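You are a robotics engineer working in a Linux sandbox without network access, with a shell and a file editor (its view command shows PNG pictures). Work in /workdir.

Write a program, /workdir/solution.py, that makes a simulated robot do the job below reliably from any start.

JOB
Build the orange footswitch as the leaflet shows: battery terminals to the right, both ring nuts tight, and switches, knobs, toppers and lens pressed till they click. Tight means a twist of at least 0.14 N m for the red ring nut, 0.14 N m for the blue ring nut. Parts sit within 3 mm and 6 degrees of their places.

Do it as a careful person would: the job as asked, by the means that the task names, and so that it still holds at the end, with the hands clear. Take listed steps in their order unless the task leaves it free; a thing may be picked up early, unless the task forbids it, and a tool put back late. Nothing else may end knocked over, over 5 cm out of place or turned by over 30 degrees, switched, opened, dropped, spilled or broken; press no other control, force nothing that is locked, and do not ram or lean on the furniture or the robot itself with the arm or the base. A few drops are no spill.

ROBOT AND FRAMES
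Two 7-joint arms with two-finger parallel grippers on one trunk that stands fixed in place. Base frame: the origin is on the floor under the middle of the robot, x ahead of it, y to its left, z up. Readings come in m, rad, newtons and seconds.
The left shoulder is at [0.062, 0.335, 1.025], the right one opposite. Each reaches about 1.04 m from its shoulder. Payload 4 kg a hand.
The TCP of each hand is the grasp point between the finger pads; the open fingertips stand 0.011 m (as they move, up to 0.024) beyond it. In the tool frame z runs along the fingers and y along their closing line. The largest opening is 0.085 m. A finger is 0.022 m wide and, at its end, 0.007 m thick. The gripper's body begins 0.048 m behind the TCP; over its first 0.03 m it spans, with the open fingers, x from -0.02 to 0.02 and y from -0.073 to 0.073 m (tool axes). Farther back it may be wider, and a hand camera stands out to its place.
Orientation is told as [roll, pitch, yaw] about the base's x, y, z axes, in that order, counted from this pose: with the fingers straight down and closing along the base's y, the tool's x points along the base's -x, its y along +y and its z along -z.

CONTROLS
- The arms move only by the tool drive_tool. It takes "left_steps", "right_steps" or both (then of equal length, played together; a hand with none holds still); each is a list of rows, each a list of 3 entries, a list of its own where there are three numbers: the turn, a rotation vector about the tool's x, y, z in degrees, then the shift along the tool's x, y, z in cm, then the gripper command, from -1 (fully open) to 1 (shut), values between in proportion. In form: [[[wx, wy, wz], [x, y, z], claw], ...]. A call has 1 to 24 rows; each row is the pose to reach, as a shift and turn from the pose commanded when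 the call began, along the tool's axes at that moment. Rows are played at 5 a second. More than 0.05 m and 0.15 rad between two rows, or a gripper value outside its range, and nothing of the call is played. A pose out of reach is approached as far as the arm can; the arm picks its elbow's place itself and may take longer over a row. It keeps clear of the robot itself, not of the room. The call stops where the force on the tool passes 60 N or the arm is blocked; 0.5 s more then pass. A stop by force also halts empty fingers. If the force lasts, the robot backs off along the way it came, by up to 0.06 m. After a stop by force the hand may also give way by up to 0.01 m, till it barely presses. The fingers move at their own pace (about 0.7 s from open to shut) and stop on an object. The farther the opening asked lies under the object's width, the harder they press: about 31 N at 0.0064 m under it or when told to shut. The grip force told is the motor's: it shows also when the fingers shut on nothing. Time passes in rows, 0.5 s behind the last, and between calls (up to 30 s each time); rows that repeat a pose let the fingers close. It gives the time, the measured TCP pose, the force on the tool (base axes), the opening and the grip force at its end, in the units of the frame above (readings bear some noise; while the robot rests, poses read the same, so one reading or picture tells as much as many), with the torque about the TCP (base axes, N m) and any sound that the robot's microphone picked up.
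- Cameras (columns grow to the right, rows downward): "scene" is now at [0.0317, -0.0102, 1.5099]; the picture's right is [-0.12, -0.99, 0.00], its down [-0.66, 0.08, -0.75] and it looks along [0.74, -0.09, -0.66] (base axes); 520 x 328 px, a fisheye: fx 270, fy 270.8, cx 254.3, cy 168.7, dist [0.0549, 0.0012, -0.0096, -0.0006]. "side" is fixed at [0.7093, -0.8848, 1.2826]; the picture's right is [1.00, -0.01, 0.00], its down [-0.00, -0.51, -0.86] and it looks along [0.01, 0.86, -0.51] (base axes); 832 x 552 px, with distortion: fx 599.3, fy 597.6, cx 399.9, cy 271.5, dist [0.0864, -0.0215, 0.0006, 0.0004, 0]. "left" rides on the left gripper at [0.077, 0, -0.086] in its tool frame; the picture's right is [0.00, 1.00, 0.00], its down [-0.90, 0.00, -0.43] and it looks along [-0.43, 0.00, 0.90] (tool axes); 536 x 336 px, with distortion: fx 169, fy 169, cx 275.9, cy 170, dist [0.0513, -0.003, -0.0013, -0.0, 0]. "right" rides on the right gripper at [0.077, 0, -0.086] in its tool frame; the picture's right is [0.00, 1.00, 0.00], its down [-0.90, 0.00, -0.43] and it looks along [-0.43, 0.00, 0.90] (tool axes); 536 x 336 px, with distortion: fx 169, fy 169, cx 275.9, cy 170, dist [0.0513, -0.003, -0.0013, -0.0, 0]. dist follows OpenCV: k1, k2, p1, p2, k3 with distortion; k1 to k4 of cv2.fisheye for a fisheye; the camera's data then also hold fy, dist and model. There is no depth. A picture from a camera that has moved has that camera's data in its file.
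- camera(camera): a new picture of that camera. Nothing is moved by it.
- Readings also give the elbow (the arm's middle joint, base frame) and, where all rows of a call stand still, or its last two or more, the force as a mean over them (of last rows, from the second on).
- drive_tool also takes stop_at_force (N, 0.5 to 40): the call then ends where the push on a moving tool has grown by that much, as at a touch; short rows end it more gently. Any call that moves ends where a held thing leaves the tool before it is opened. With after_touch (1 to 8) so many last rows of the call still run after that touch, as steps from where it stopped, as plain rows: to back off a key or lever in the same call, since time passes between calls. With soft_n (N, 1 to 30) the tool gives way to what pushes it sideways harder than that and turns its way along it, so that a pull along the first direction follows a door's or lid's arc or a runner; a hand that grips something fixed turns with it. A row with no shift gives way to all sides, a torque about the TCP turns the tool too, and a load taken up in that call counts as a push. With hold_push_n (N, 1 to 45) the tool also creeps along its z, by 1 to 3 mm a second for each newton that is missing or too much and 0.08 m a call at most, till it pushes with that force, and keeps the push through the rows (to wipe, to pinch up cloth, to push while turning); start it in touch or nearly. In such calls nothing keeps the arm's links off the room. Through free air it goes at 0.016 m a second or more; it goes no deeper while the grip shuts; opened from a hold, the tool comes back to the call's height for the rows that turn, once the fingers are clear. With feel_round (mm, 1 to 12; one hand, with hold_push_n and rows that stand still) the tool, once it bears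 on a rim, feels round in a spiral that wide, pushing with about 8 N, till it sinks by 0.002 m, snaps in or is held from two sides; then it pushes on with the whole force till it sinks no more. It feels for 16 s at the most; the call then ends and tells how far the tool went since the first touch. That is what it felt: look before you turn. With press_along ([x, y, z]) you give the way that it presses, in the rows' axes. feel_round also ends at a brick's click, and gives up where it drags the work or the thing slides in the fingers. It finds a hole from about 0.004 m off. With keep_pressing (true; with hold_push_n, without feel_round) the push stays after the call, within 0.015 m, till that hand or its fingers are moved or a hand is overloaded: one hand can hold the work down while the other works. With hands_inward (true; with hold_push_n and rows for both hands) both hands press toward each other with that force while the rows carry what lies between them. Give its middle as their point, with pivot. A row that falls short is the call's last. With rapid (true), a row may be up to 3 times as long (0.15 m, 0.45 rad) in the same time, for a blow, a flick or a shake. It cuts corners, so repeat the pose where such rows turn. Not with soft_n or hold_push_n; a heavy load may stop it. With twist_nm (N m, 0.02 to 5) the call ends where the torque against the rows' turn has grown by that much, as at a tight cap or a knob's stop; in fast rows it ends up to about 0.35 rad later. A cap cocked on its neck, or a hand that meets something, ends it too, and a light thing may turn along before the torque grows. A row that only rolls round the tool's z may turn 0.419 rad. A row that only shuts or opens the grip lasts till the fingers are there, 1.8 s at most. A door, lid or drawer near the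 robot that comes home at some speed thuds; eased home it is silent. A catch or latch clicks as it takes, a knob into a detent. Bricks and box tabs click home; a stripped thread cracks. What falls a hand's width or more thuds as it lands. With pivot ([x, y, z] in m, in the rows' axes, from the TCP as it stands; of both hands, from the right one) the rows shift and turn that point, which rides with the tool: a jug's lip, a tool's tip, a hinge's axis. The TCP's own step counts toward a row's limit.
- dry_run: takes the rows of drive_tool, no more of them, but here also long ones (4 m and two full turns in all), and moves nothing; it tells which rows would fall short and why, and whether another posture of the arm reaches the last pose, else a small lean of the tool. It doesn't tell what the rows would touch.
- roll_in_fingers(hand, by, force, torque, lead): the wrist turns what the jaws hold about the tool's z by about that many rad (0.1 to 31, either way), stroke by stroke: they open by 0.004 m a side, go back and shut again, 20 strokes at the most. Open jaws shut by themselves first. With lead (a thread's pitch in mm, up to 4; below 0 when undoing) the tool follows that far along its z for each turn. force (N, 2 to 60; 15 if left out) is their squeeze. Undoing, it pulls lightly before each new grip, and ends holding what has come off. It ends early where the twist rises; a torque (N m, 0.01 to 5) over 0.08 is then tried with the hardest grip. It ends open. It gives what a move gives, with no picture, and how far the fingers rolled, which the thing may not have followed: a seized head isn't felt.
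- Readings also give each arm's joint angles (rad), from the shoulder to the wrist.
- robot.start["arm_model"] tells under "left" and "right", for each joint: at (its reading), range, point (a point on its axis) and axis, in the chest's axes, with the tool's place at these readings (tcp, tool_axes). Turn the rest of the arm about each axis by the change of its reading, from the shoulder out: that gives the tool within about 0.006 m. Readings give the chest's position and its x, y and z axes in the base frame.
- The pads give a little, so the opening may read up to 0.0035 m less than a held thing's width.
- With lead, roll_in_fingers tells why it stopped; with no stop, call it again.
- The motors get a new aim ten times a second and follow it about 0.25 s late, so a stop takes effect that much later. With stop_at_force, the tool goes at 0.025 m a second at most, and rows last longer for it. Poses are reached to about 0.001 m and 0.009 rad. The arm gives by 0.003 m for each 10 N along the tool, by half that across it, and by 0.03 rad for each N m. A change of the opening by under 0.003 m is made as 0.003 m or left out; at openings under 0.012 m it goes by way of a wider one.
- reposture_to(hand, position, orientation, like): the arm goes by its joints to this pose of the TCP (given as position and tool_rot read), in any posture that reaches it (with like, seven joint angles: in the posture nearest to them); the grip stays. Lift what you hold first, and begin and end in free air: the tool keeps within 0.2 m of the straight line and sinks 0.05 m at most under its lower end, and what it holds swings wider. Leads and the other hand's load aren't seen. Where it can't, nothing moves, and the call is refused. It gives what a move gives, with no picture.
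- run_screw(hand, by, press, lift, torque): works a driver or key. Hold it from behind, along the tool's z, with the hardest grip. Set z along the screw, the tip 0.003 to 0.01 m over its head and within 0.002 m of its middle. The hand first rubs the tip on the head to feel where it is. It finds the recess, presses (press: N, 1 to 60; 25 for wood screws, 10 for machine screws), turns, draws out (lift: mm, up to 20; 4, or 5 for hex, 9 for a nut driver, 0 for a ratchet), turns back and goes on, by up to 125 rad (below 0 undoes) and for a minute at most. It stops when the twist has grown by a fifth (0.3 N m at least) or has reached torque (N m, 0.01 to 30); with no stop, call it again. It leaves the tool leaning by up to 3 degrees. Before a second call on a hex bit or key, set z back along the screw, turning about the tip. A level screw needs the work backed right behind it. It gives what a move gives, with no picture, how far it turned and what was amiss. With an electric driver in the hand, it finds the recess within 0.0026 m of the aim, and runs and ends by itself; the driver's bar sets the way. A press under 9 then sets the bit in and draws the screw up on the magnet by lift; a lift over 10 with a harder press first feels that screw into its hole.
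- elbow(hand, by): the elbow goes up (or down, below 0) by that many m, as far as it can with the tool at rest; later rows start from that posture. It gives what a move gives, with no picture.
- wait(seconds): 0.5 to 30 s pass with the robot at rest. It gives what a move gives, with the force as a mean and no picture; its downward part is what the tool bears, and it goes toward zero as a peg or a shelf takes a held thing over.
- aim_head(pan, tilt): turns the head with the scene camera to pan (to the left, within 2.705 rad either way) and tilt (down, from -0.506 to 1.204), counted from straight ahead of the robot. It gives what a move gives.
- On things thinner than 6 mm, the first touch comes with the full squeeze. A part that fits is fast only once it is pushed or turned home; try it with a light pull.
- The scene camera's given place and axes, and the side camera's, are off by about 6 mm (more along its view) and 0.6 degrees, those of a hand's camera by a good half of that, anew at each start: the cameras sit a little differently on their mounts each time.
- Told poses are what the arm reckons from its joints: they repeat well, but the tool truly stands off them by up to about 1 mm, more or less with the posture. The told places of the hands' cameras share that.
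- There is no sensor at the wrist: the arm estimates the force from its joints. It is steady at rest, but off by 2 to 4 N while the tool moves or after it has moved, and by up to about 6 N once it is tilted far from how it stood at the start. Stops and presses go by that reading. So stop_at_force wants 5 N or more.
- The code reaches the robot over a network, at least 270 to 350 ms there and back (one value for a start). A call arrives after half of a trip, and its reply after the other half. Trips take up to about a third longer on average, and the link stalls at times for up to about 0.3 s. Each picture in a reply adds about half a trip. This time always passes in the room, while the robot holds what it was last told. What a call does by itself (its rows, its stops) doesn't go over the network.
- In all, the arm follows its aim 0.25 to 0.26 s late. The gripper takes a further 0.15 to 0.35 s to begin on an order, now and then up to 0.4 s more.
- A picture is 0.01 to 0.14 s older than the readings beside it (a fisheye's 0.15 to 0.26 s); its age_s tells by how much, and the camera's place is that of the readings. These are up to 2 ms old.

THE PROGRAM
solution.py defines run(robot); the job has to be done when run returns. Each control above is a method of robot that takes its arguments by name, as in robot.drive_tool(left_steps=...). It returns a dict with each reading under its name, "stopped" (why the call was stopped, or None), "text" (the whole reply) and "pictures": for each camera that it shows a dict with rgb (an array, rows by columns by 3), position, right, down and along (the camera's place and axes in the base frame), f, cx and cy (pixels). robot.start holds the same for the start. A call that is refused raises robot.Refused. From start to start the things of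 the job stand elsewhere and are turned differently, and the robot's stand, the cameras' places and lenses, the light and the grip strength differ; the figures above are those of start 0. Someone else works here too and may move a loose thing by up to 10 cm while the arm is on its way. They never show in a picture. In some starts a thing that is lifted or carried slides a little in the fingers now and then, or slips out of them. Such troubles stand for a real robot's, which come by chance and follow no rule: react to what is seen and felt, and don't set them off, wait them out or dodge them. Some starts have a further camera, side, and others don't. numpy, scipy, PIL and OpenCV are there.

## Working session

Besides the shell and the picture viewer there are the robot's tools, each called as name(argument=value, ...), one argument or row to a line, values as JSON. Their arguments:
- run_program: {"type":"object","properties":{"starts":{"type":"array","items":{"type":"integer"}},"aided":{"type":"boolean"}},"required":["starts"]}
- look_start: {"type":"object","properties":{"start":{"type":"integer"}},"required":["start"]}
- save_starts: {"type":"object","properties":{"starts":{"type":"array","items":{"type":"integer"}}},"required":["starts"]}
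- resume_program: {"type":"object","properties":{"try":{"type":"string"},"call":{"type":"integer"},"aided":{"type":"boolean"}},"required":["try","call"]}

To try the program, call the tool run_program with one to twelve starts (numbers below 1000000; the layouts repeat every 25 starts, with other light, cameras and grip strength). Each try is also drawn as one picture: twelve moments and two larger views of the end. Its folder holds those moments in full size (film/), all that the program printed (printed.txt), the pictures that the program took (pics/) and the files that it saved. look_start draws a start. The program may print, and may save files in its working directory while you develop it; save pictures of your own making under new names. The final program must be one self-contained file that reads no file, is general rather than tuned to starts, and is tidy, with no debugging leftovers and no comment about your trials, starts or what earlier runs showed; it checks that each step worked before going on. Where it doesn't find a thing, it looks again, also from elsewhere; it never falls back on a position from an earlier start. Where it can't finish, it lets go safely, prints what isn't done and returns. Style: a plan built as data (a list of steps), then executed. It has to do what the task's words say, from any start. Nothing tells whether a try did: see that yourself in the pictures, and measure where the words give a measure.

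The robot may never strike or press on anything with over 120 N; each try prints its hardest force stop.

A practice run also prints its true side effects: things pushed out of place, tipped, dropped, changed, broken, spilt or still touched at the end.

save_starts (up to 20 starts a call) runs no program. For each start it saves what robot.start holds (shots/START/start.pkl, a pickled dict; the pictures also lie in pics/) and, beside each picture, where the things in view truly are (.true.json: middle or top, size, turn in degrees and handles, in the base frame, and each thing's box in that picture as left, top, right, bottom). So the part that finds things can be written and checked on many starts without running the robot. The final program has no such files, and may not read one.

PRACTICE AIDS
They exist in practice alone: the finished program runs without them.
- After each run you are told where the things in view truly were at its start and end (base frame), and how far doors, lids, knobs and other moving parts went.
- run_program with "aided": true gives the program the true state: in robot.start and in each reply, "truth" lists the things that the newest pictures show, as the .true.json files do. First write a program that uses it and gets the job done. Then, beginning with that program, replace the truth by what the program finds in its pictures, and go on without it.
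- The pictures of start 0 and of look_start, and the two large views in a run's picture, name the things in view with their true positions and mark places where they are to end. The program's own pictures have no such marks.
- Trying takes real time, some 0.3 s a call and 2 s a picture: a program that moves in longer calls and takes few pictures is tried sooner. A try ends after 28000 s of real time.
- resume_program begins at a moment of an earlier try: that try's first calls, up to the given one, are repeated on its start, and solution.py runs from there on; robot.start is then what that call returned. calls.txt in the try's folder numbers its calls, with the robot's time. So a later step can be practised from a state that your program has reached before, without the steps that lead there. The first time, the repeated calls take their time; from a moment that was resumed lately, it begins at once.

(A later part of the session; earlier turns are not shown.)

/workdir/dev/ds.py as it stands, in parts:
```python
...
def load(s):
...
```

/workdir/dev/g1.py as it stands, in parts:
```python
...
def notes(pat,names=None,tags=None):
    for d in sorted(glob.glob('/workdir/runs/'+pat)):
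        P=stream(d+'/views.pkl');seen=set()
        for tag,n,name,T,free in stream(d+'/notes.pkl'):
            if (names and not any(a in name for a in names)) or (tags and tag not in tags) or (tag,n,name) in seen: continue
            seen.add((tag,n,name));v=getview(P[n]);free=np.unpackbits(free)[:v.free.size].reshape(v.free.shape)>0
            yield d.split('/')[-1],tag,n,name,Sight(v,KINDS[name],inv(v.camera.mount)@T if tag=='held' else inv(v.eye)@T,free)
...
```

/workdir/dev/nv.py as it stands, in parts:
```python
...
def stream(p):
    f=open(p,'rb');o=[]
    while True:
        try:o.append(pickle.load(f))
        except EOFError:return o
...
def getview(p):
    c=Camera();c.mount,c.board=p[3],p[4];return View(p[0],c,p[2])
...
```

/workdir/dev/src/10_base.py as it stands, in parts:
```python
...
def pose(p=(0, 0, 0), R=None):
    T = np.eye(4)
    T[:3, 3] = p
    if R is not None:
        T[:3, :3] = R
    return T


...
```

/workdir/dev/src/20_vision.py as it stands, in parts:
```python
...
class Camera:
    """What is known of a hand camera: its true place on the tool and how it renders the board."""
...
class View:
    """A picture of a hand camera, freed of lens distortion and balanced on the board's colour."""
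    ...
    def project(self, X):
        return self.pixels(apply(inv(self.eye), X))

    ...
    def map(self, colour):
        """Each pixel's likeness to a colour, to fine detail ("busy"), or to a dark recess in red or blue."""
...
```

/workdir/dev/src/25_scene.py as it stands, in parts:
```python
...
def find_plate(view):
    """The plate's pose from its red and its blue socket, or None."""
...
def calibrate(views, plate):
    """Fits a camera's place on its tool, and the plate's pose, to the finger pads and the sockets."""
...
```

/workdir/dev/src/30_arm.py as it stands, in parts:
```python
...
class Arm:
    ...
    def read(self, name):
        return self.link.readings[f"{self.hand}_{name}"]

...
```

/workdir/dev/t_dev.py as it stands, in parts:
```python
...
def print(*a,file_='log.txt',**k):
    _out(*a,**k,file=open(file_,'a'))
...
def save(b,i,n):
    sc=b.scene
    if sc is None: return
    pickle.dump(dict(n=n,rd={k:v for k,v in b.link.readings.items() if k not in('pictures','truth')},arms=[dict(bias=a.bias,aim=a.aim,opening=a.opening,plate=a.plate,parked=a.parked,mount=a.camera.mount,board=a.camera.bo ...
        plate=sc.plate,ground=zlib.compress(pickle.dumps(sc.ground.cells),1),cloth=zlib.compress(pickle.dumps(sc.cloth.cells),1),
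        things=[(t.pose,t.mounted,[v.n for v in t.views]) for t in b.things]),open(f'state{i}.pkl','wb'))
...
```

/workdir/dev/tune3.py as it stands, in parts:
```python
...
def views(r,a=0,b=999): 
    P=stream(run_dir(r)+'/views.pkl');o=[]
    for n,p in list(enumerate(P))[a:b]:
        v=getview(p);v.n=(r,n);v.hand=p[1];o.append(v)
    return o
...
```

View /workdir/dev/a.png

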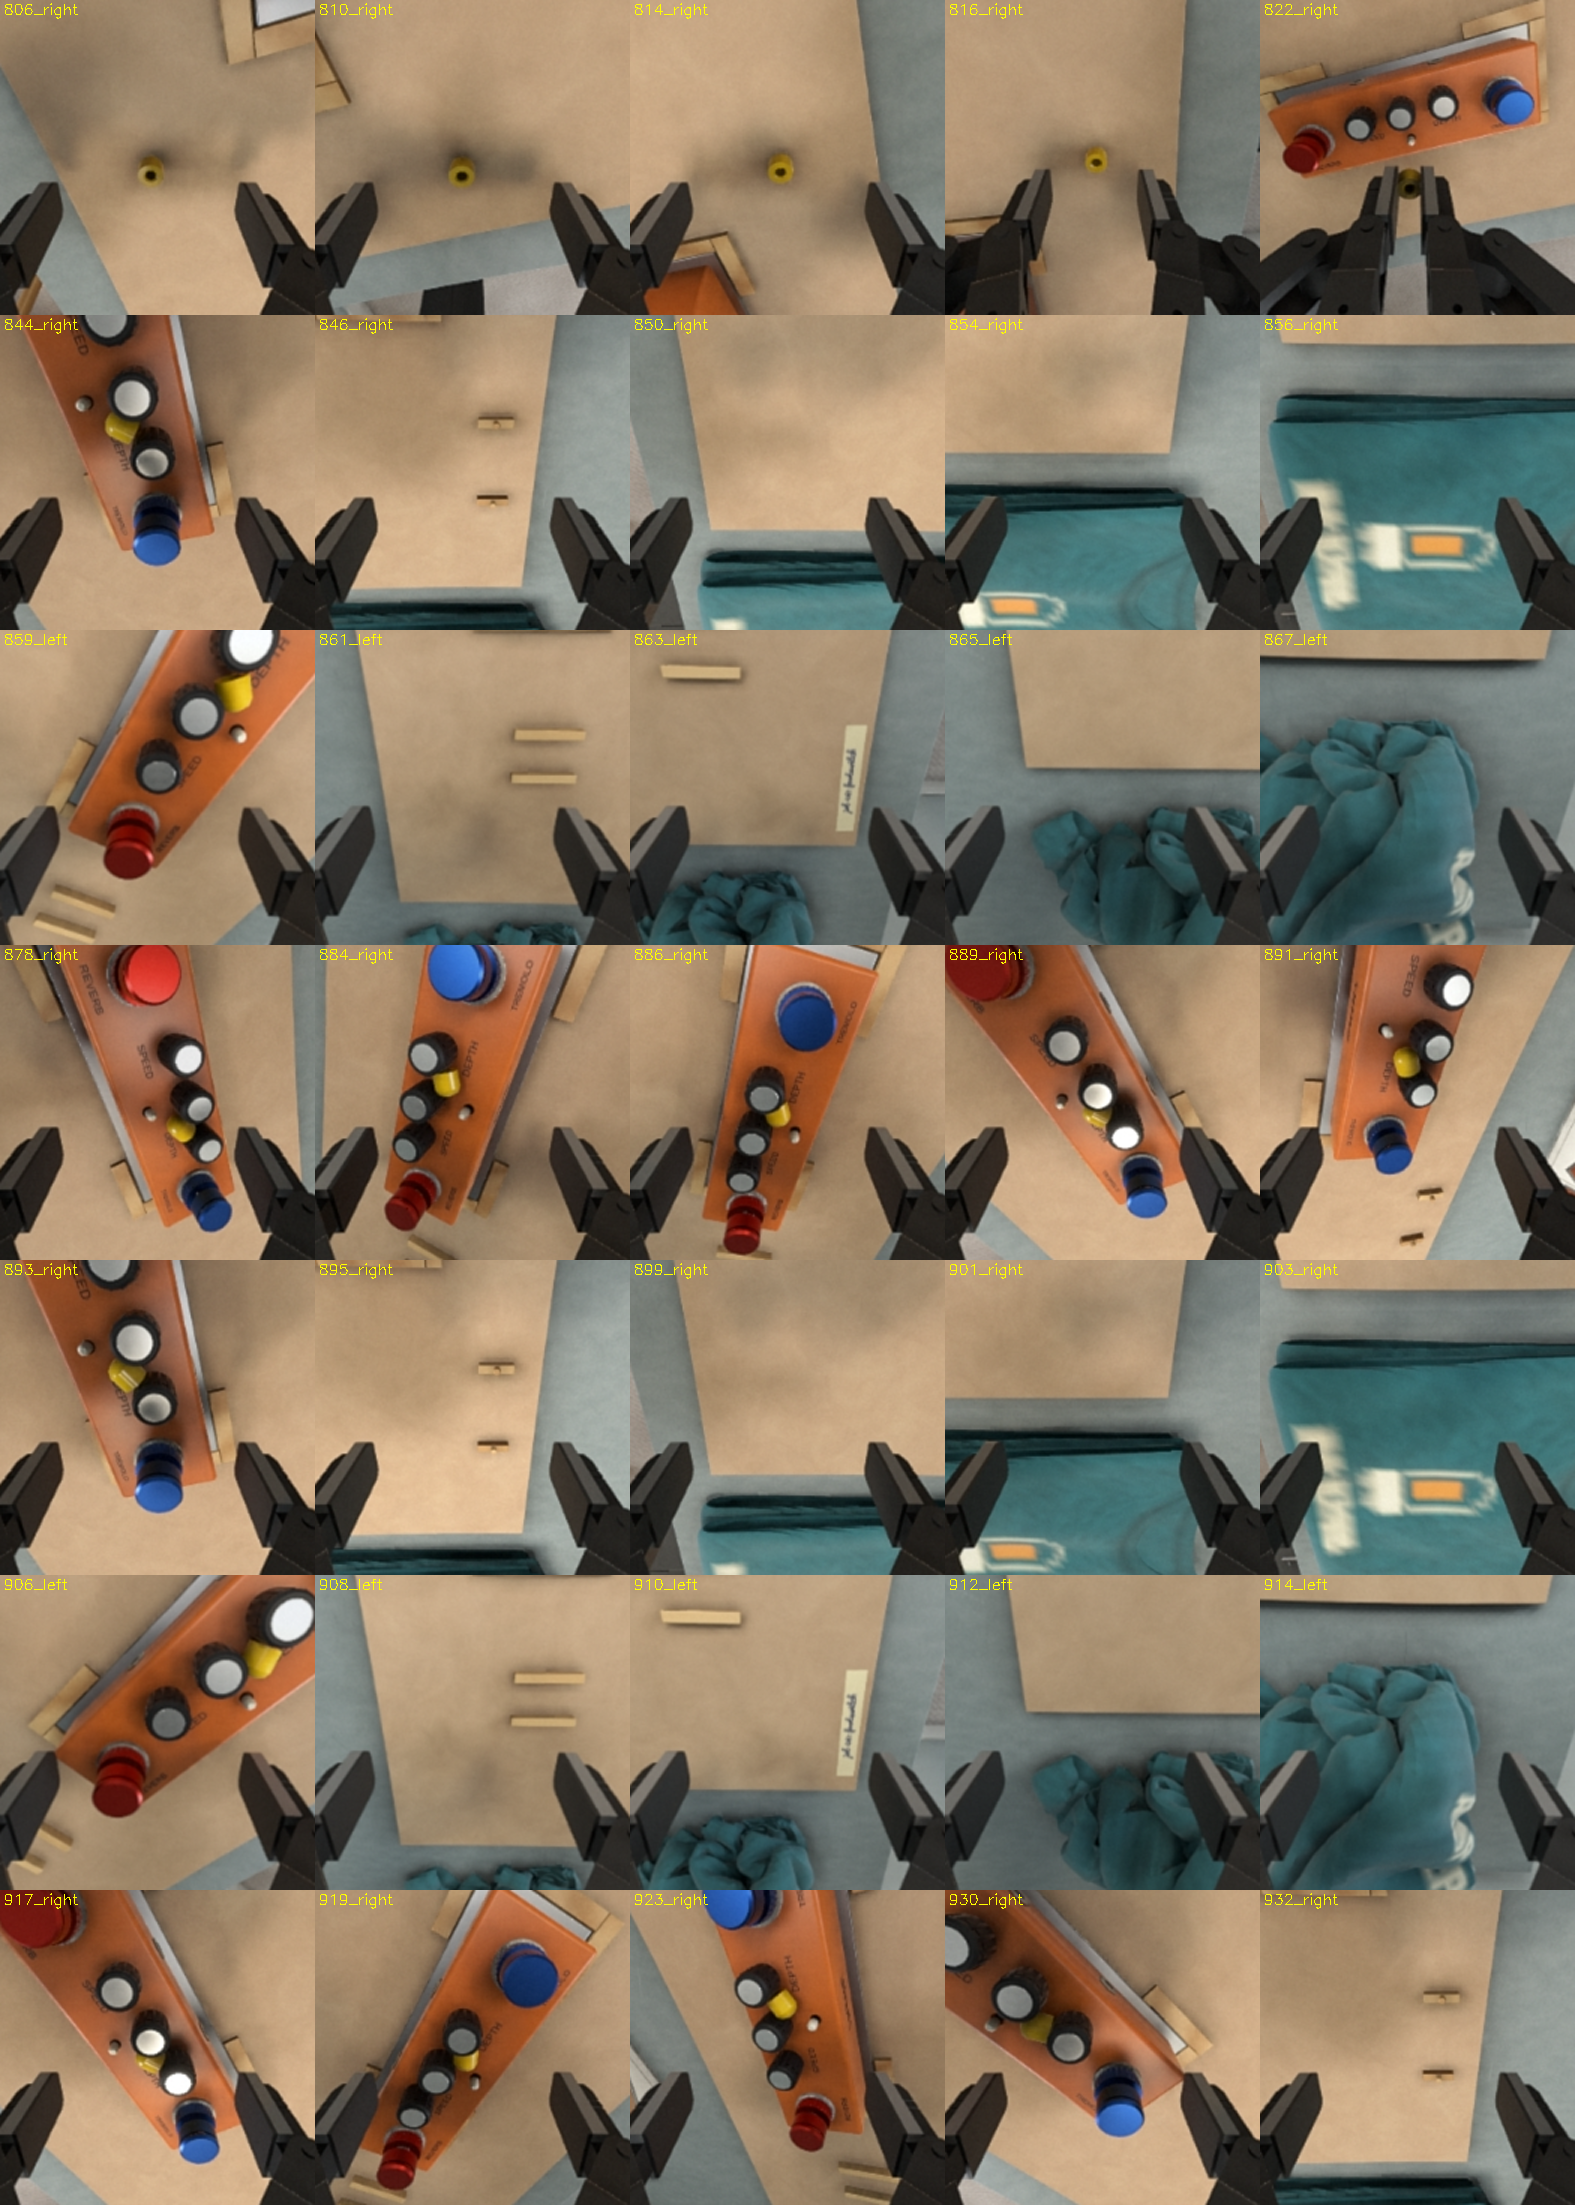

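```bash
cd /workdir/dev; ls ../runs | tr '\n' ' '; echo; grep -h -A1 "examine lens" ../runs/*/log.txt 2>/dev/null | grep TRUE | awk '{print $0}' | sed 's/.*tilt/tilt/' | awk '{print $2}' | sort -n | uniq -c; grep -n "lens" ../runs/028_start8022/log.txt | head -30
```

```text
003_start0 004_start0 005_start0 006_start1 006_start2 007_start0 008_start11 008_start14 008_start19 008_start20 008_start22 008_start24 008_start3 008_start5 010_start5 011_start5 012_start5 013_start5 014_start5 015_start5 016_start102 016_start111 016_start120 017_start100 017_start1007 017_start101 017_start103 017_start106 017_start109 017_start112 017_start114 017_start119 017_start122 017_start5 018_start1007 018_start104 018_start108 018_start110 018_start112 018_start113 018_start115 018_start116 018_start119 018_start122 018_start305 018_start330 022_start112 023_start1005 023_start110 023_start113 023_start117 023_start118 023_start121 023_start122 023_start123 023_start305 023_start330 023_start6030 023_start6056 024_start7000 024_start7001 024_start7002 024_start7003 024_start7004 024_start7005 024_start7006 024_start7007 024_start7008 024_start7009 024_start7010 024_start7011 025_start7001 025_start7002 025_start7003 025_start7011 026_start7002 027_start7002 028_start22 028_start8012 028_start8013 028_start8014 028_start8015 028_start8016 028_start8017 028_start8019 028_start8020 028_start8021 028_start8022 028_start8024 029_start9012 029_start9013 029_start9014 029_start9015 029_start9016 029_start9017 029_start9018 029_start9019 029_start9020 029_start9021 029_start9022 029_start9023 
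     45 0
     18 87
     11 90
     12 117
      1 155
17:lens (0.5170,-0.3765,0.7523) up [ 0.89  0.   -0.45] yaw 69
329:===== 14 lens call 628 clock 1617.1 real 2727 cpu 51
330:examine lens 2 0.92 (0.5163,-0.3769,0.7523) up [ 0.89  0.   -0.45] yaw 60
331:   TRUE yellow lens [0.4 0.3 0.2] tilt 117 117.0 yaw -170.0 60.1 [0.741, 0.763]
332:examine lens 3 0.92 (0.5162,-0.3770,0.7523) up [ 0.89  0.   -0.45] yaw 62
333:   TRUE yellow lens [0.3 0.1 0.2] tilt 117 117.0 yaw -170.0 62.0 [0.741, 0.763]
340:   truth yellow lens [ 0.1  1.9 -0.6] tilt 88 89.5 yaw 177.0 -91.1
341:examine lens 2 0.91 (0.5992,-0.2108,0.7643) up [ 0.89  0.   -0.45] yaw 98
342:   TRUE yellow lens [1.2 0.4 1.2] tilt 87 117.0 yaw 173.0 98.3 [0.755, 0.772]
343:examine lens 3 0.91 (0.5989,-0.2107,0.7636) up [1. 0. 0.] yaw -87
344:   TRUE yellow lens [0.9 0.5 0.6] tilt 87 90.0 yaw 173.0 -87.3 [0.755, 0.772]
351:   truth yellow lens [ 0.3 -1.4 -0.7] tilt 4 1.1 yaw -79.0 90.1
352:examine lens 2 0.92 (0.5986,-0.2079,0.7636) up [-0.  0.  1.] yaw 1
353:   TRUE yellow lens [0.6 1.1 0.8] tilt 0 0.0 yaw -77.0 1.4 [0.757, 0.77]
359:   truth yellow lens [ 0.3  0.3 -0.1] tilt 2 0.2 yaw 71.0 150.0
```

```bash
cd /workdir/dev; cat src/40_planner.py; cat t_dev.py
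```

```text
# ------------------------------------------------------------------ how to take things

# Points on the palm, the camera and the wrist. They lie too far apart to meet a thin obstacle unless it is widened.
BULK = np.vstack([skin(body, 18 * MM) for body in (
    finger_bodies(0)[-1], box((58, 98), 30, (-116, -78)), barrel((84, -95), (96, -190), sides=8))])


@functools.lru_cache(None)
def gripper_points(*openings):
    """Points on the whole gripper, with the fingers at these openings (mm)."""
    points = []
    for opening in openings:
        tip, link, knuckle = finger_bodies(opening * MM)[:3]
        near = np.vstack([skin(tip, 3.5 * MM), skin(link, 6 * MM)])
        points.append(near[near[:, 2] > tip_depth(opening * MM) - 0.022])
    points = np.vstack(points + [skin(knuckle, 9 * MM)])
    return np.vstack([points, points * [1, -1, 1], BULK])


def overlap(T, points, relief):
    """How far each tool pose has to rise for these points of the tool to clear the relief."""
    rises = [np.zeros(0)]
    for done in range(0, len(T), 200):
        part = T[done:done + 200]
        X = points @ part[:, :3, :3].transpose(0, 2, 1) + part[:, None, :3, 3]
        rises.append((relief.at(X) - X[..., 2]).max(1))
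    return np.concatenate(rises)


class Handling:
    """The grips for a kind of thing: tool poses in its frame, with the widths that the fingers meet.

    `across` lists the axes to close along and the widths there. With the thing upright, the
    fingertips stay `low` over its foot. It may be let go `slack` over its seat, and `drop` over
    the board when it is stood up. `risks` are the costs of the grips that a round thing may be squeezed out of.
    """

    def __init__(self, kind, across, low, tilts=(0, 7, 14, 22, 32), slack=1.5, drop=0):
        self.kind, self.slack, self.drop, grips = kind, slack * MM, drop * MM, []
        for axis, width in across:
            for y in (axis, -axis)[:1 if kind.spins > 1 else 2]:
                ups = [up for up in np.vstack([np.eye(3), -np.eye(3)]) if abs(up @ y) < 0.5 and self.lies_on(up)]
                for up, tilt in itertools.product(ups, np.union1d(tilts, np.negative(tilts)) * DEG):
                    room = self.depth(up) - (low if up[2] > 0.5 else 2.5) * MM - 0.011 * abs(np.sin(tilt))
                    z = turn(tilt * y) @ -up
                    grips.append(self.grip(y, z, z * room / np.cos(tilt), width))
                for (a, b), lean in itertools.product(itertools.combinations(ups, 2), (24, 30, 37, 53, 60, 66)):
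                    if abs(a @ b) < 0.5:
                        z = -(a * np.cos(lean * DEG) + b * np.sin(lean * DEG))
                        tip = sum(-up * (self.depth(up) - 1.5 * MM + self.drop * (up[2] > 0.5)
                                         - 0.011 * abs(np.cross(y, z) @ up)) for up in (a, b))
                        grips.append(self.grip(y, z, tip, width))
        self.tools, self.widths = (np.array(column) for column in zip(*grips))
        along = self.tools[:, :3, 2]
        past_middle = (self.tools[:, :3, 3] * along).sum(1) + tip_depth(self.widths * MM)
        bite = past_middle + 0.7 * kind.middle * abs(along[:, 2])
        self.risks = np.maximum(4 - bite / MM, 0) ** 2 * (kind.spins == 24)

    def lies_on(self, up):
        return any(abs(up[2] - rest[2]) < 0.3 and (self.kind.spins > 1 or up @ rest > 0.9) for rest in self.kind.rests)

    def depth(self, up):
        return -(self.kind.corners @ up).min()

    @staticmethod
    def grip(y, z, tip, width):
        return pose(tip - tip_depth(width * MM) * z, np.c_[np.cross(y, z), y, z]), width


# A pick, and the tool's pose at the seat if the thing can go there in this grip.
Move = collections.namedtuple("Move", "arm width pick place")
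# The costs of one more move, and of mounting a thing straight from an uncertain pose.
MOVE_COST, DOUBT = 10, 30
# How much wider than a thing the fingers may open (mm), and how far they may be skewed against its sides (degrees).
SPARES, SKEWS = (12, 8, 5), (0, -7, 7, -14, 14, -20, 20, -26, 26)


class Planner:
    """Finds the cheapest chain of picks and placings that brings a step's part to its seat.

    Tool poses that resemble the `shunned` ones cost more. `stops` are the poses in which the part can be
    put down on the way, and `onward` tells what the rest of the chain costs from each.
    """

    def __init__(self, scene, arms, step, shunned):
        self.scene, self.arms, self.step, self.shunned = scene, arms, step, shunned
        self.handling, self.kind, self.here = step.handling, step.thing.kind, step.thing.pose
        self.hard = scene.obstacles(step.thing)
        self.near, self.broad = self.hard.widened(3), self.hard.widened(10)
        self.stops, self.onward = None, None

    def costs(self, poses, rise, strain, headroom=0.05, skews=(0,), grips=None):
        """For each pose, arm and grip: the cost of having the tool there, and the tool's pose.

        The tool may stand `rise` higher than the grip asks. `strain` is the cost of leaning it,
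        and the arm must be able to go `headroom` up from there.
        """
        tools, widths, risks = grips or (self.handling.tools, self.handling.widths, self.handling.risks)
        spins = np.array([spun(2 * np.pi * k / self.kind.spins) for k in range(self.kind.spins)])
        leans = np.array([pose(R=turn(skew * DEG * EX)) for skew in skews])
        tips = np.array([pose(EZ * (tip_depth(w * MM) - 0.008)) for w in widths])[:, None]
        variants = spins[None, :, None] @ (tools[:, None] @ tips @ leans @ np.linalg.inv(tips))[:, None]
        T = (poses[:, None, None, None] @ variants).reshape(len(poses), len(tools), -1, 4, 4)
        tilt = np.degrees(np.arccos(np.clip(-T[..., 2, 2], -1, 1)))
        cost = strain * tilt ** 2 + 0.03 * np.tile(np.square(skews), len(spins)) + 20 * T[..., 2, 1] ** 2
        for bad in self.shunned:
            cost += 15 * ((np.linalg.norm(T[..., :3, :3] - bad[:3, :3], axis=(-2, -1)) < 0.5)
                          & (np.linalg.norm(T[..., :3, 3] - bad[:3, 3], axis=-1) < 0.04))
        sound = (tilt < 70) & (T[..., 2, 0] > -0.57) & (abs(T[..., 2, 1]) < 0.55)
        reached = np.zeros((len(self.arms),) + sound.shape, bool)
        for mask, arm in zip(reached, self.arms):
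            raised = T[sound] + pose(headroom * EZ) - np.eye(4)
            mask[sound] = arm.reaches(T[sound]) & arm.reaches(raised, TRAVEL_REACH - MM)
        for width in np.unique(widths):
            chosen = reached.any(0) & (widths == width)[:, None]
            snug, wide = (gripper_points(width, width + spare) for spare in (SPARES[-1], SPARES[0]))
            need = np.maximum(overlap(T[chosen], snug, self.hard), overlap(T[chosen], BULK, self.broad))
            need = np.maximum(need + 0.5 * MM, 0)
            close, cloth = ((overlap(T[chosen], wide, r) + 0.5 * MM - need) / MM for r in (self.near, self.scene.cloth))
            cost[chosen] += np.where(need > rise, np.inf, need / MM)
            cost[chosen] += np.clip(close, 0, 6) + 0.4 * np.clip(cloth, 0, 40)
            T[chosen, 2, 3] += need
        cost = np.where(reached, cost + risks[:, None], np.inf)
        if len(poses) == 1:
            cost += [0.3 * abs(arm.posture(T)[2] - arm.roll) for arm in self.arms]
        best = T[np.arange(len(poses))[:, None], np.arange(len(tools)), cost.argmin(-1)]
        return cost.min(-1).transpose(1, 0, 2), best.transpose(1, 0, 2, 3, 4)

    def on_board(self, P, margin):
        """Whether there is only bare board under the thing in this pose, and so many mm around it."""
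        around = apply(P, self.kind.corners)[:, None] + barrel((2 * margin, 0), sides=8)
        return abs(self.hard.under(around.reshape(-1, 3)) - self.scene.level).max() < MM

    def find_stops(self, goal):
        """Poses in which the thing can be put down on free parts of the board."""
        kind, scene = self.kind, self.scene
        spots = apply(scene.plate, [[x * MM, y * MM, 0] for x in range(-360, 361, 40) for y in (-118, -98, -75, 75)])
        detours = sum(np.linalg.norm(spots - P[:3, 3], axis=1) for P in (self.here, goal)) + abs(spots[:, 0] - 0.6)
        ups = [up for up in kind.rests if up[2] > 0.9 or abs(up[2]) < 0.3 and self.here[2, 2] < 0.7]
        axes = [scene.plate[:3, :3] @ turn(yaw * DEG * EZ) @ turn(swing(up, EZ))
                for up in ups for yaw in np.arange(0, 360 / (kind.spins if up[2] > 0.9 else 1), 22.5)]
        stops, used = [], []
        for spot in spots[np.argsort(detours)]:
            if len(used) < 10 and all(np.linalg.norm(spot - other) > 0.05 for other in used):
                poses = [pose(spot - kind.lowest(R) * EZ, R) for R in axes]
                fitting = [P for P in poses if self.on_board(P, 15)]
                stops += fitting
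                used += [spot] * bool(fitting)
        return np.array(stops).reshape(-1, 4, 4)

    def by_stops(self, goal, end):
        """For each arm and grip: the cost of going on to the seat by way of one or more stops."""
        self.stops = self.find_stops(goal)
        if not len(self.stops):
            return np.inf
        cost, _ = self.costs(self.stops, self.handling.drop + 1.5 * MM, 0.0015)
        way = 8 * sum(np.linalg.norm((self.stops - P)[:, :3, 3], axis=1) for P in (self.here, goal))
        via = np.inf
        for _ in range(3):
            self.onward = (cost + np.minimum(end, via)).min((1, 2)) + way + MOVE_COST
            via = (cost + self.onward[:, None, None]).min(0)
        return via

    def first_move(self, straight=True):
        """The first move of the cheapest chain, if there is one. It leads `straight` to the seat only if allowed."""
        kind, here, goal = self.kind, self.here, self.step.seat(self.scene.plate)
        rise = max(0.3 * np.ptp(apply(here, kind.pieces[0].corners)[:, 2]), STAND_HEIGHT if kind.stand else 3 * MM)
        start, picks = (a[0] for a in self.costs(here[None], rise, 0.0015))
        end, places = (a[0] for a in self.costs(goal[None], self.handling.slack, 0.02, self.step.entry + 0.025))
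        certain = here[2, 2] > 0.995 and self.on_board(here, 1)
        total = start + end + DOUBT * (not certain) + 1000 * (not straight)
        if not kind.stand and total.min() > min(start.min(), 5) + MOVE_COST:
            start, skewed = (a[0] for a in self.costs(here[None], rise, 0.0015, skews=SKEWS))
            roundabout = start + self.by_stops(goal, end)
            if roundabout.min() < total.min():
                total, picks, places = roundabout, skewed, np.full(total.shape, None)
        if not np.isfinite(total.min()):
            return None
        a, g = np.unravel_index(total.argmin(), total.shape)
        if DEBUG: print("plan cost", round(start[a, g], 1), round(total[a, g], 1), certain)  #DBG
        return Move(self.arms[a], self.handling.widths[g], picks[a, g], places[a, g])

    def stop_for(self, arm):
        """Where best to put down the thing as it is held: its pose there, and the tool's."""
        grips = inv(arm.load.held)[None], np.array([round(arm.width / MM)]), np.zeros(1)
        cost, tools = (a[:, self.arms.index(arm), 0]
                       for a in self.costs(self.stops, self.handling.drop + 5 * MM, 0.0015, grips=grips))
        n = (cost + self.onward).argmin()
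        if not np.isfinite(cost[n]):
            raise Setback(f"no place to put the {self.step.thing.name} down was found")
        return self.stops[n], tools[n]


import pickle,time,traceback,os,zlib
DEBUG=True
np.set_printoptions(suppress=True,linewidth=200,precision=4)
_out=print
def print(*a,file_='log.txt',**k):
    _out(*a,**k,file=open(file_,'a'))
def brief(P,tool=False):
    if tool:
        e=Rotation.from_matrix(P[:3,:3]@FINGERS_DOWN).as_euler('ZYX',degrees=True).round().astype(int)
        return f'({P[0,3]:.3f},{P[1,3]:.3f},{P[2,3]:.3f}) {e[0]%360}/{e[1]}/{e[2]}'
    return f'({P[0,3]:.4f},{P[1,3]:.4f},{P[2,3]:.4f}) up {P[2,:3].round(2)} yaw {np.degrees(heading(P[:3,0])):.0f}'
PICS=[]
TRUTH=[None]
def NOTE(tag,view,thing,P,free):
    if TRUTH[0] and tag=='held':
        W=view.tool@P;k=thing.kind;c=apply(W,np.array([k.corners.min(0),k.corners.max(0)]).mean(0))
        t=min(TRUTH[0],key=lambda t:np.linalg.norm(t['centre']-c))
        print('   truth',t['name'],((c-t['centre'])/MM).round(1),'tilt',t['tilt'],round(np.degrees(angle(W[:3,2],EZ)),1),'yaw',t['yaw'],round(np.degrees(heading(W[:3,0])),1))
    pickle.dump((tag,view.n,getattr(thing,'name',None) or ('lid' if thing is LID else 'plate'),P,np.packbits(free)),open('notes.pkl','ab'))
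def TRUE(thing,P):
    if TRUTH[0] and P is not None:
        k=thing.kind;c=apply(P,np.array([k.corners.min(0),k.corners.max(0)]).mean(0))
        t=min([t for t in TRUTH[0] if t['name'].split()[-1]==thing.name.split()[-1]] or TRUTH[0],key=lambda t:np.linalg.norm(t['centre']-c))
        print('   TRUE',t['name'],((c-t['centre'])/MM).round(1),'tilt',t['tilt'],round(np.degrees(angle(P[:3,2],EZ)),1),'yaw',t['yaw'],round(np.degrees(heading(P[:3,0])),1),t.get('foot_top_z'))
_look=Arm.look
def look(self):
    v=_look(self);v.n=len(PICS)
    PICS.append(1);pickle.dump((self.link.robot.last,self.hand,v.width,self.camera.mount,self.camera.board),open('views.pkl','ab'))
    print('  view',v.n,self.hand,brief(v.tool,True),file_='replies.txt');return v
Arm.look=look
def stream(p):
    f=open(p,'rb');o=[]
    while True:
        try:o.append(pickle.load(f))
        except EOFError:return o
class Proxy:
    def __init__(s,r,n=0): s.r,s.n,s.start,s.Refused=r,n,r.start,r.Refused
    def __getattr__(s,name):
        def f(**k):
            rep=getattr(s.r,name)(**k);s.n+=1
            if name=='camera': s.last=rep['pictures'][k['camera']];TRUTH[0]=rep.get('truth')
            o={a:(len(b) if 'steps' in a else np.round(b,3).tolist() if not isinstance(b,str) else b) for a,b in k.items()}
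            h='left' if 'left_steps' in k or k.get('hand')=='left' else 'right'
            if name!='camera':
                ex=[l for l in rep['text'].split('\n') if not l.startswith(('clock','left_','right_','chest','head pan','left joints','right joints'))]
                _out(s.n,name.replace('drive_tool',''),*[f'{a}={b}' for a,b in o.items()],'|t',rep.get('clock'),*[(np.round(rep[h+'_'+q],4).tolist()) for q in('position','tool_rot','contact_force','wrist_torque','width','gripper_force','elbow','joint angles')],*ex,file=open('replies.txt','a'))
            if rep.get('stopped') and ('as much as was asked' not in rep['stopped'] or '(hand on' in rep['stopped']) or 'heard' in rep['text'] or name=='drive_tool' and 'out of reach' in rep['text']: print('  call',s.n,(rep['stopped'] or ''.join(re.findall('out of reach.*',rep['text']))[45:]).replace('the force on the tool changed by as much as was asked','TOUCH')[:110],re.findall('heard:.*',rep['text']))
            if 'leant' in rep['text']: print('Setback LEANT',s.n,re.findall('.*leant.*',rep['text']))
            if 0: print('  call',s.n,rep['stopped'][:150].replace('the force on the tool changed by as much as was asked; the commanded pose now lies on the row\'s line, as far along as the tool got','TOUCH').replace('the force on the tool changed by as much as was asked','TOUCH')[:90])
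            return rep
        return f
def save(b,i,n):
    sc=b.scene
    if sc is None: return
    pickle.dump(dict(n=n,rd={k:v for k,v in b.link.readings.items() if k not in('pictures','truth')},arms=[dict(bias=a.bias,aim=a.aim,opening=a.opening,plate=a.plate,parked=a.parked,mount=a.camera.mount,board=a.camera.board) for a in b.arms],
        plate=sc.plate,ground=zlib.compress(pickle.dumps(sc.ground.cells),1),cloth=zlib.compress(pickle.dumps(sc.cloth.cells),1),
        things=[(t.pose,t.mounted,[v.n for v in t.views]) for t in b.things]),open(f'state{i}.pkl','wb'))
def restore(b,folder,i,copy=True):
    d=pickle.load(open(f'{folder}/state{i}.pkl','rb'));pics=stream(f'{folder}/views.pkl')
    for a,s in zip(b.arms,d['arms']):
        a.bias,a.aim,a.opening,a.plate,a.parked,a.camera.mount,a.camera.board=[s[k] for k in('bias','aim','opening','plate','parked','mount','board')]
    b.scene=Scene(d['plate'],b.things);b.scene.ground=Relief(pickle.loads(zlib.decompress(d['ground'])));b.scene.cloth=Relief(pickle.loads(zlib.decompress(d['cloth'])))
    V={}
    for t,(P,m,vs) in zip(b.things,d['things']):
        for n in vs:
            if n not in V:
                p=pics[n];V[n]=View(p[0],b.arms[HANDS.index(p[1])].camera,p[2]);V[n].n=len(PICS);PICS.append(1)
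                if copy: pickle.dump(p,open('views.pkl','ab'))
        t.pose,t.mounted,t.views=P,m,[V[n] for n in vs]
    return d
def extra(b,plan): pass
START=int(re.findall(r'start(\d+)',os.getcwd())[-1]) if 'start' in os.getcwd() else -1
def hook(b,plan,i): pass
DROPS={305:{0:.3,3:.25,5:.3,6:.5,14:.3},330:{1:.3,4:.1,7:.4,9:.4,12:.5}}.get(START,{})
STEP=[0]
_insert=Builder.insert
def insert(self,step,move):
    if STEP[0] in DROPS:
        f=DROPS.pop(STEP[0]);arm=move.arm;P=shifted(arm.aim,f*(move.place-arm.aim)[:3,3]*[1,1,0]+0.025*EZ)
        self.fly(arm,P);load,arm.load=arm.load,None;arm.grip(min(arm.width+.02,.085));arm.play([arm.aim]*3);arm.go(shifted(arm.aim,.03*EZ));arm.grip(0);arm.load=load
        print('Setback injected at',brief(P,True))
    return _insert(self,step,move)
Builder.insert=insert
def run(robot):
    plan=make_plan();things=[s.thing for s in plan];R=Proxy(robot);first=0;t0=time.time()
    try:
        if RESUME:
            folder,first='/workdir/runs/'+RESUME[0],RESUME[1]
            d=pickle.load(open(f'{folder}/state{first}.pkl','rb'));R.start={**d['rd'],**robot.start};R.n=d['n']
            b=Builder(R,things);restore(b,folder,first)
        else:
            b=Builder(R,things)
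            try: b.get_ready()
            except Setback as e: print('Setback',e)
        for i in range(first,UPTO):
            STEP[0]=i;save(b,i,R.n);print('=====',i,things[i].name,'call',R.n,'clock',b.link.readings.get('clock'),'real',round(time.time()-t0),'cpu',round(time.process_time()))
            if not b.carry_out(plan[i]): _out('FAILED at',i,things[i].name);break
            if hook(b,plan,i): break
        else:
            save(b,UPTO,R.n);extra(b,plan);_out('done')
        b.withdraw();print('===== end call',R.n,'clock',b.link.readings.get('clock'),'real',round(time.time()-t0),'cpu',round(time.process_time()),'MB',__import__('resource').getrusage(0).ru_maxrss//1000)
        _out(*[l[:90] for l in open('log.txt') if l.startswith('Setback')][:6],sep='')
    except Exception:
        print(traceback.format_exc());_out(traceback.format_exc()[-400:])
```

```bash
cd /workdir/dev; cat > lensdata.py <<'E'
from nv import *
import json,os
data=[]
for d in sorted(glob.glob('/workdir/runs/*')):
    if not os.path.exists(d+'/notes.pkl') or not os.path.exists(d+'/log.txt'): continue
    L=open(d+'/log.txt').read().split('\n')
    ex=[(l,L[i+1]) for i,l in enumerate(L) if l.startswith('examine lens') and 'False' not in l]
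    if not ex: continue
    try: N=[n for n in stream(d+'/notes.pkl') if n[0]=='exam' and n[2]=='lens'];P=stream(d+'/views.pkl')
    except Exception as e: print(d,e);continue
    groups=[list(g) for k,g in itertools.groupby(N,key=lambda n:n[3].tobytes())]
    if len(groups)!=len(ex): print('skip',d,len(groups),len(ex));continue
    for g,(l,t) in zip(groups,ex):
        tilt=float(re.findall(r'tilt (\S+)',t)[0]) if 'TRUE' in t else None
        data.append(dict(run=d.split('/')[-1],views=[P[n[1]] for n in g],P=g[0][3],tilt=tilt,line=l))
# the clean run
d='/workdir/runs/029_start9022'
def pic(f):
    j=json.load(open(f[:-4]+'.json'));j['rgb']=np.array(Image.open(f).convert('RGB'));return j
fs=sorted([f for f in glob.glob(d+'/pics/*_right.png')],key=lambda f:int(re.findall(r'\d+',f)[-1]))
fs=[f for f in fs if int(re.findall(r'\d+',f)[-1])>3];print(fs[:10])
cam=Camera();v0=View(pic(fs[0]),cam,.0853);plate=find_plate(v0);print(plate[:3,3])
seen=[View(pic(f),cam,w) for f,w in zip(fs[1:8],[.05,.025]+[.085]*5)]
cam.mount,plate,share=calibrate(seen,plate);print(share,plate[:3,3])
for ns,at,tilt in [((659,661,666),(.516,-.377,.752),117),((689,693),(.598,-.21,.764),117),((720,724,731),(.598,-.21,.764),180),((752,754,758),(.598,-.21,.764),155),((776,781),(.598,-.21,.764),117),((806,810,814),(.598,-.21,.764),180)]:
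    for k in {2,len(ns)}:
        data.append(dict(run=f'9022 {ns[:k]}',views=[(pic(f'{d}/pics/{n}_right.png'),'right',.085,cam.mount,cam.board) for n in ns[:k]],P=pose(at),tilt=tilt,line=''))
pickle.dump((cam.mount,cam.board,plate),open('cal9022.pkl','wb'))
pickle.dump(data,open('lensdata.pkl','wb'));print(len(data),collections.Counter(x['tilt'] for x in data))
E
python3 lensdata.py; cat > lens1.py <<'E'
from nv import *
data=pickle.load(open('lensdata.pkl','rb'))
sel=[x for x in data if x['tilt'] not in (0,None)]
seen=set();ims=[]
for x in sel[::-1]:
  for p in x['views']:
    key=p[0]['rgb'].tobytes()[:99999]
    if key in seen: continue
    seen.add(key);v=getview(p);c=v.project(x['P'][:3,3]).round().astype(int);w=np.s_[c[1]-18:c[1]+18,c[0]-18:c[0]+18]
    up=lambda a:cv2.resize((np.clip(a,0,1)*255).astype(np.uint8),(108,108),interpolation=cv2.INTER_NEAREST)
    g=lambda a:np.dstack([up(a)]*3)
    if v.rgb[w].shape[:2]!=(36,36): continue
    ims.append(np.hstack([cv2.putText(up(v.rgb[w]),str(int(x['tilt'])),(2,10),0,.35,(0,0,0),1),g(v.map('yellow')[w]),g(v.map('recess')[w])]))
ims=ims[:60];W=5;ims+=[ims[0]*0]*(-len(ims)%W)
Image.fromarray(np.vstack([np.hstack(ims[i:i+W]) for i in range(0,len(ims),W)])).save('a.png')
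E
python3 lens1.py
```

```text
skip /workdir/runs/015_start5 0 1
['/workdir/runs/029_start9022/pics/013_right.png', '/workdir/runs/029_start9022/pics/015_right.png', '/workdir/runs/029_start9022/pics/018_right.png', '/workdir/runs/029_start9022/pics/020_right.png', '/workdir/runs/029_start9022/pics/023_right.png', '/workdir/runs/029_start9022/pics/025_right.png', '/workdir/runs/029_start9022/pics/028_right.png', '/workdir/runs/029_start9022/pics/030_right.png', '/workdir/runs/029_start9022/pics/095_right.png', '/workdir/runs/029_start9022/pics/102_right.png']
[ 0.69 -0.05  0.76]
0.9101019462465245 [ 0.7  -0.05  0.76]
97 Counter({0.0: 45, 87.0: 18, 117.0: 16, 90.0: 11, 180: 4, 155.0: 3})
```

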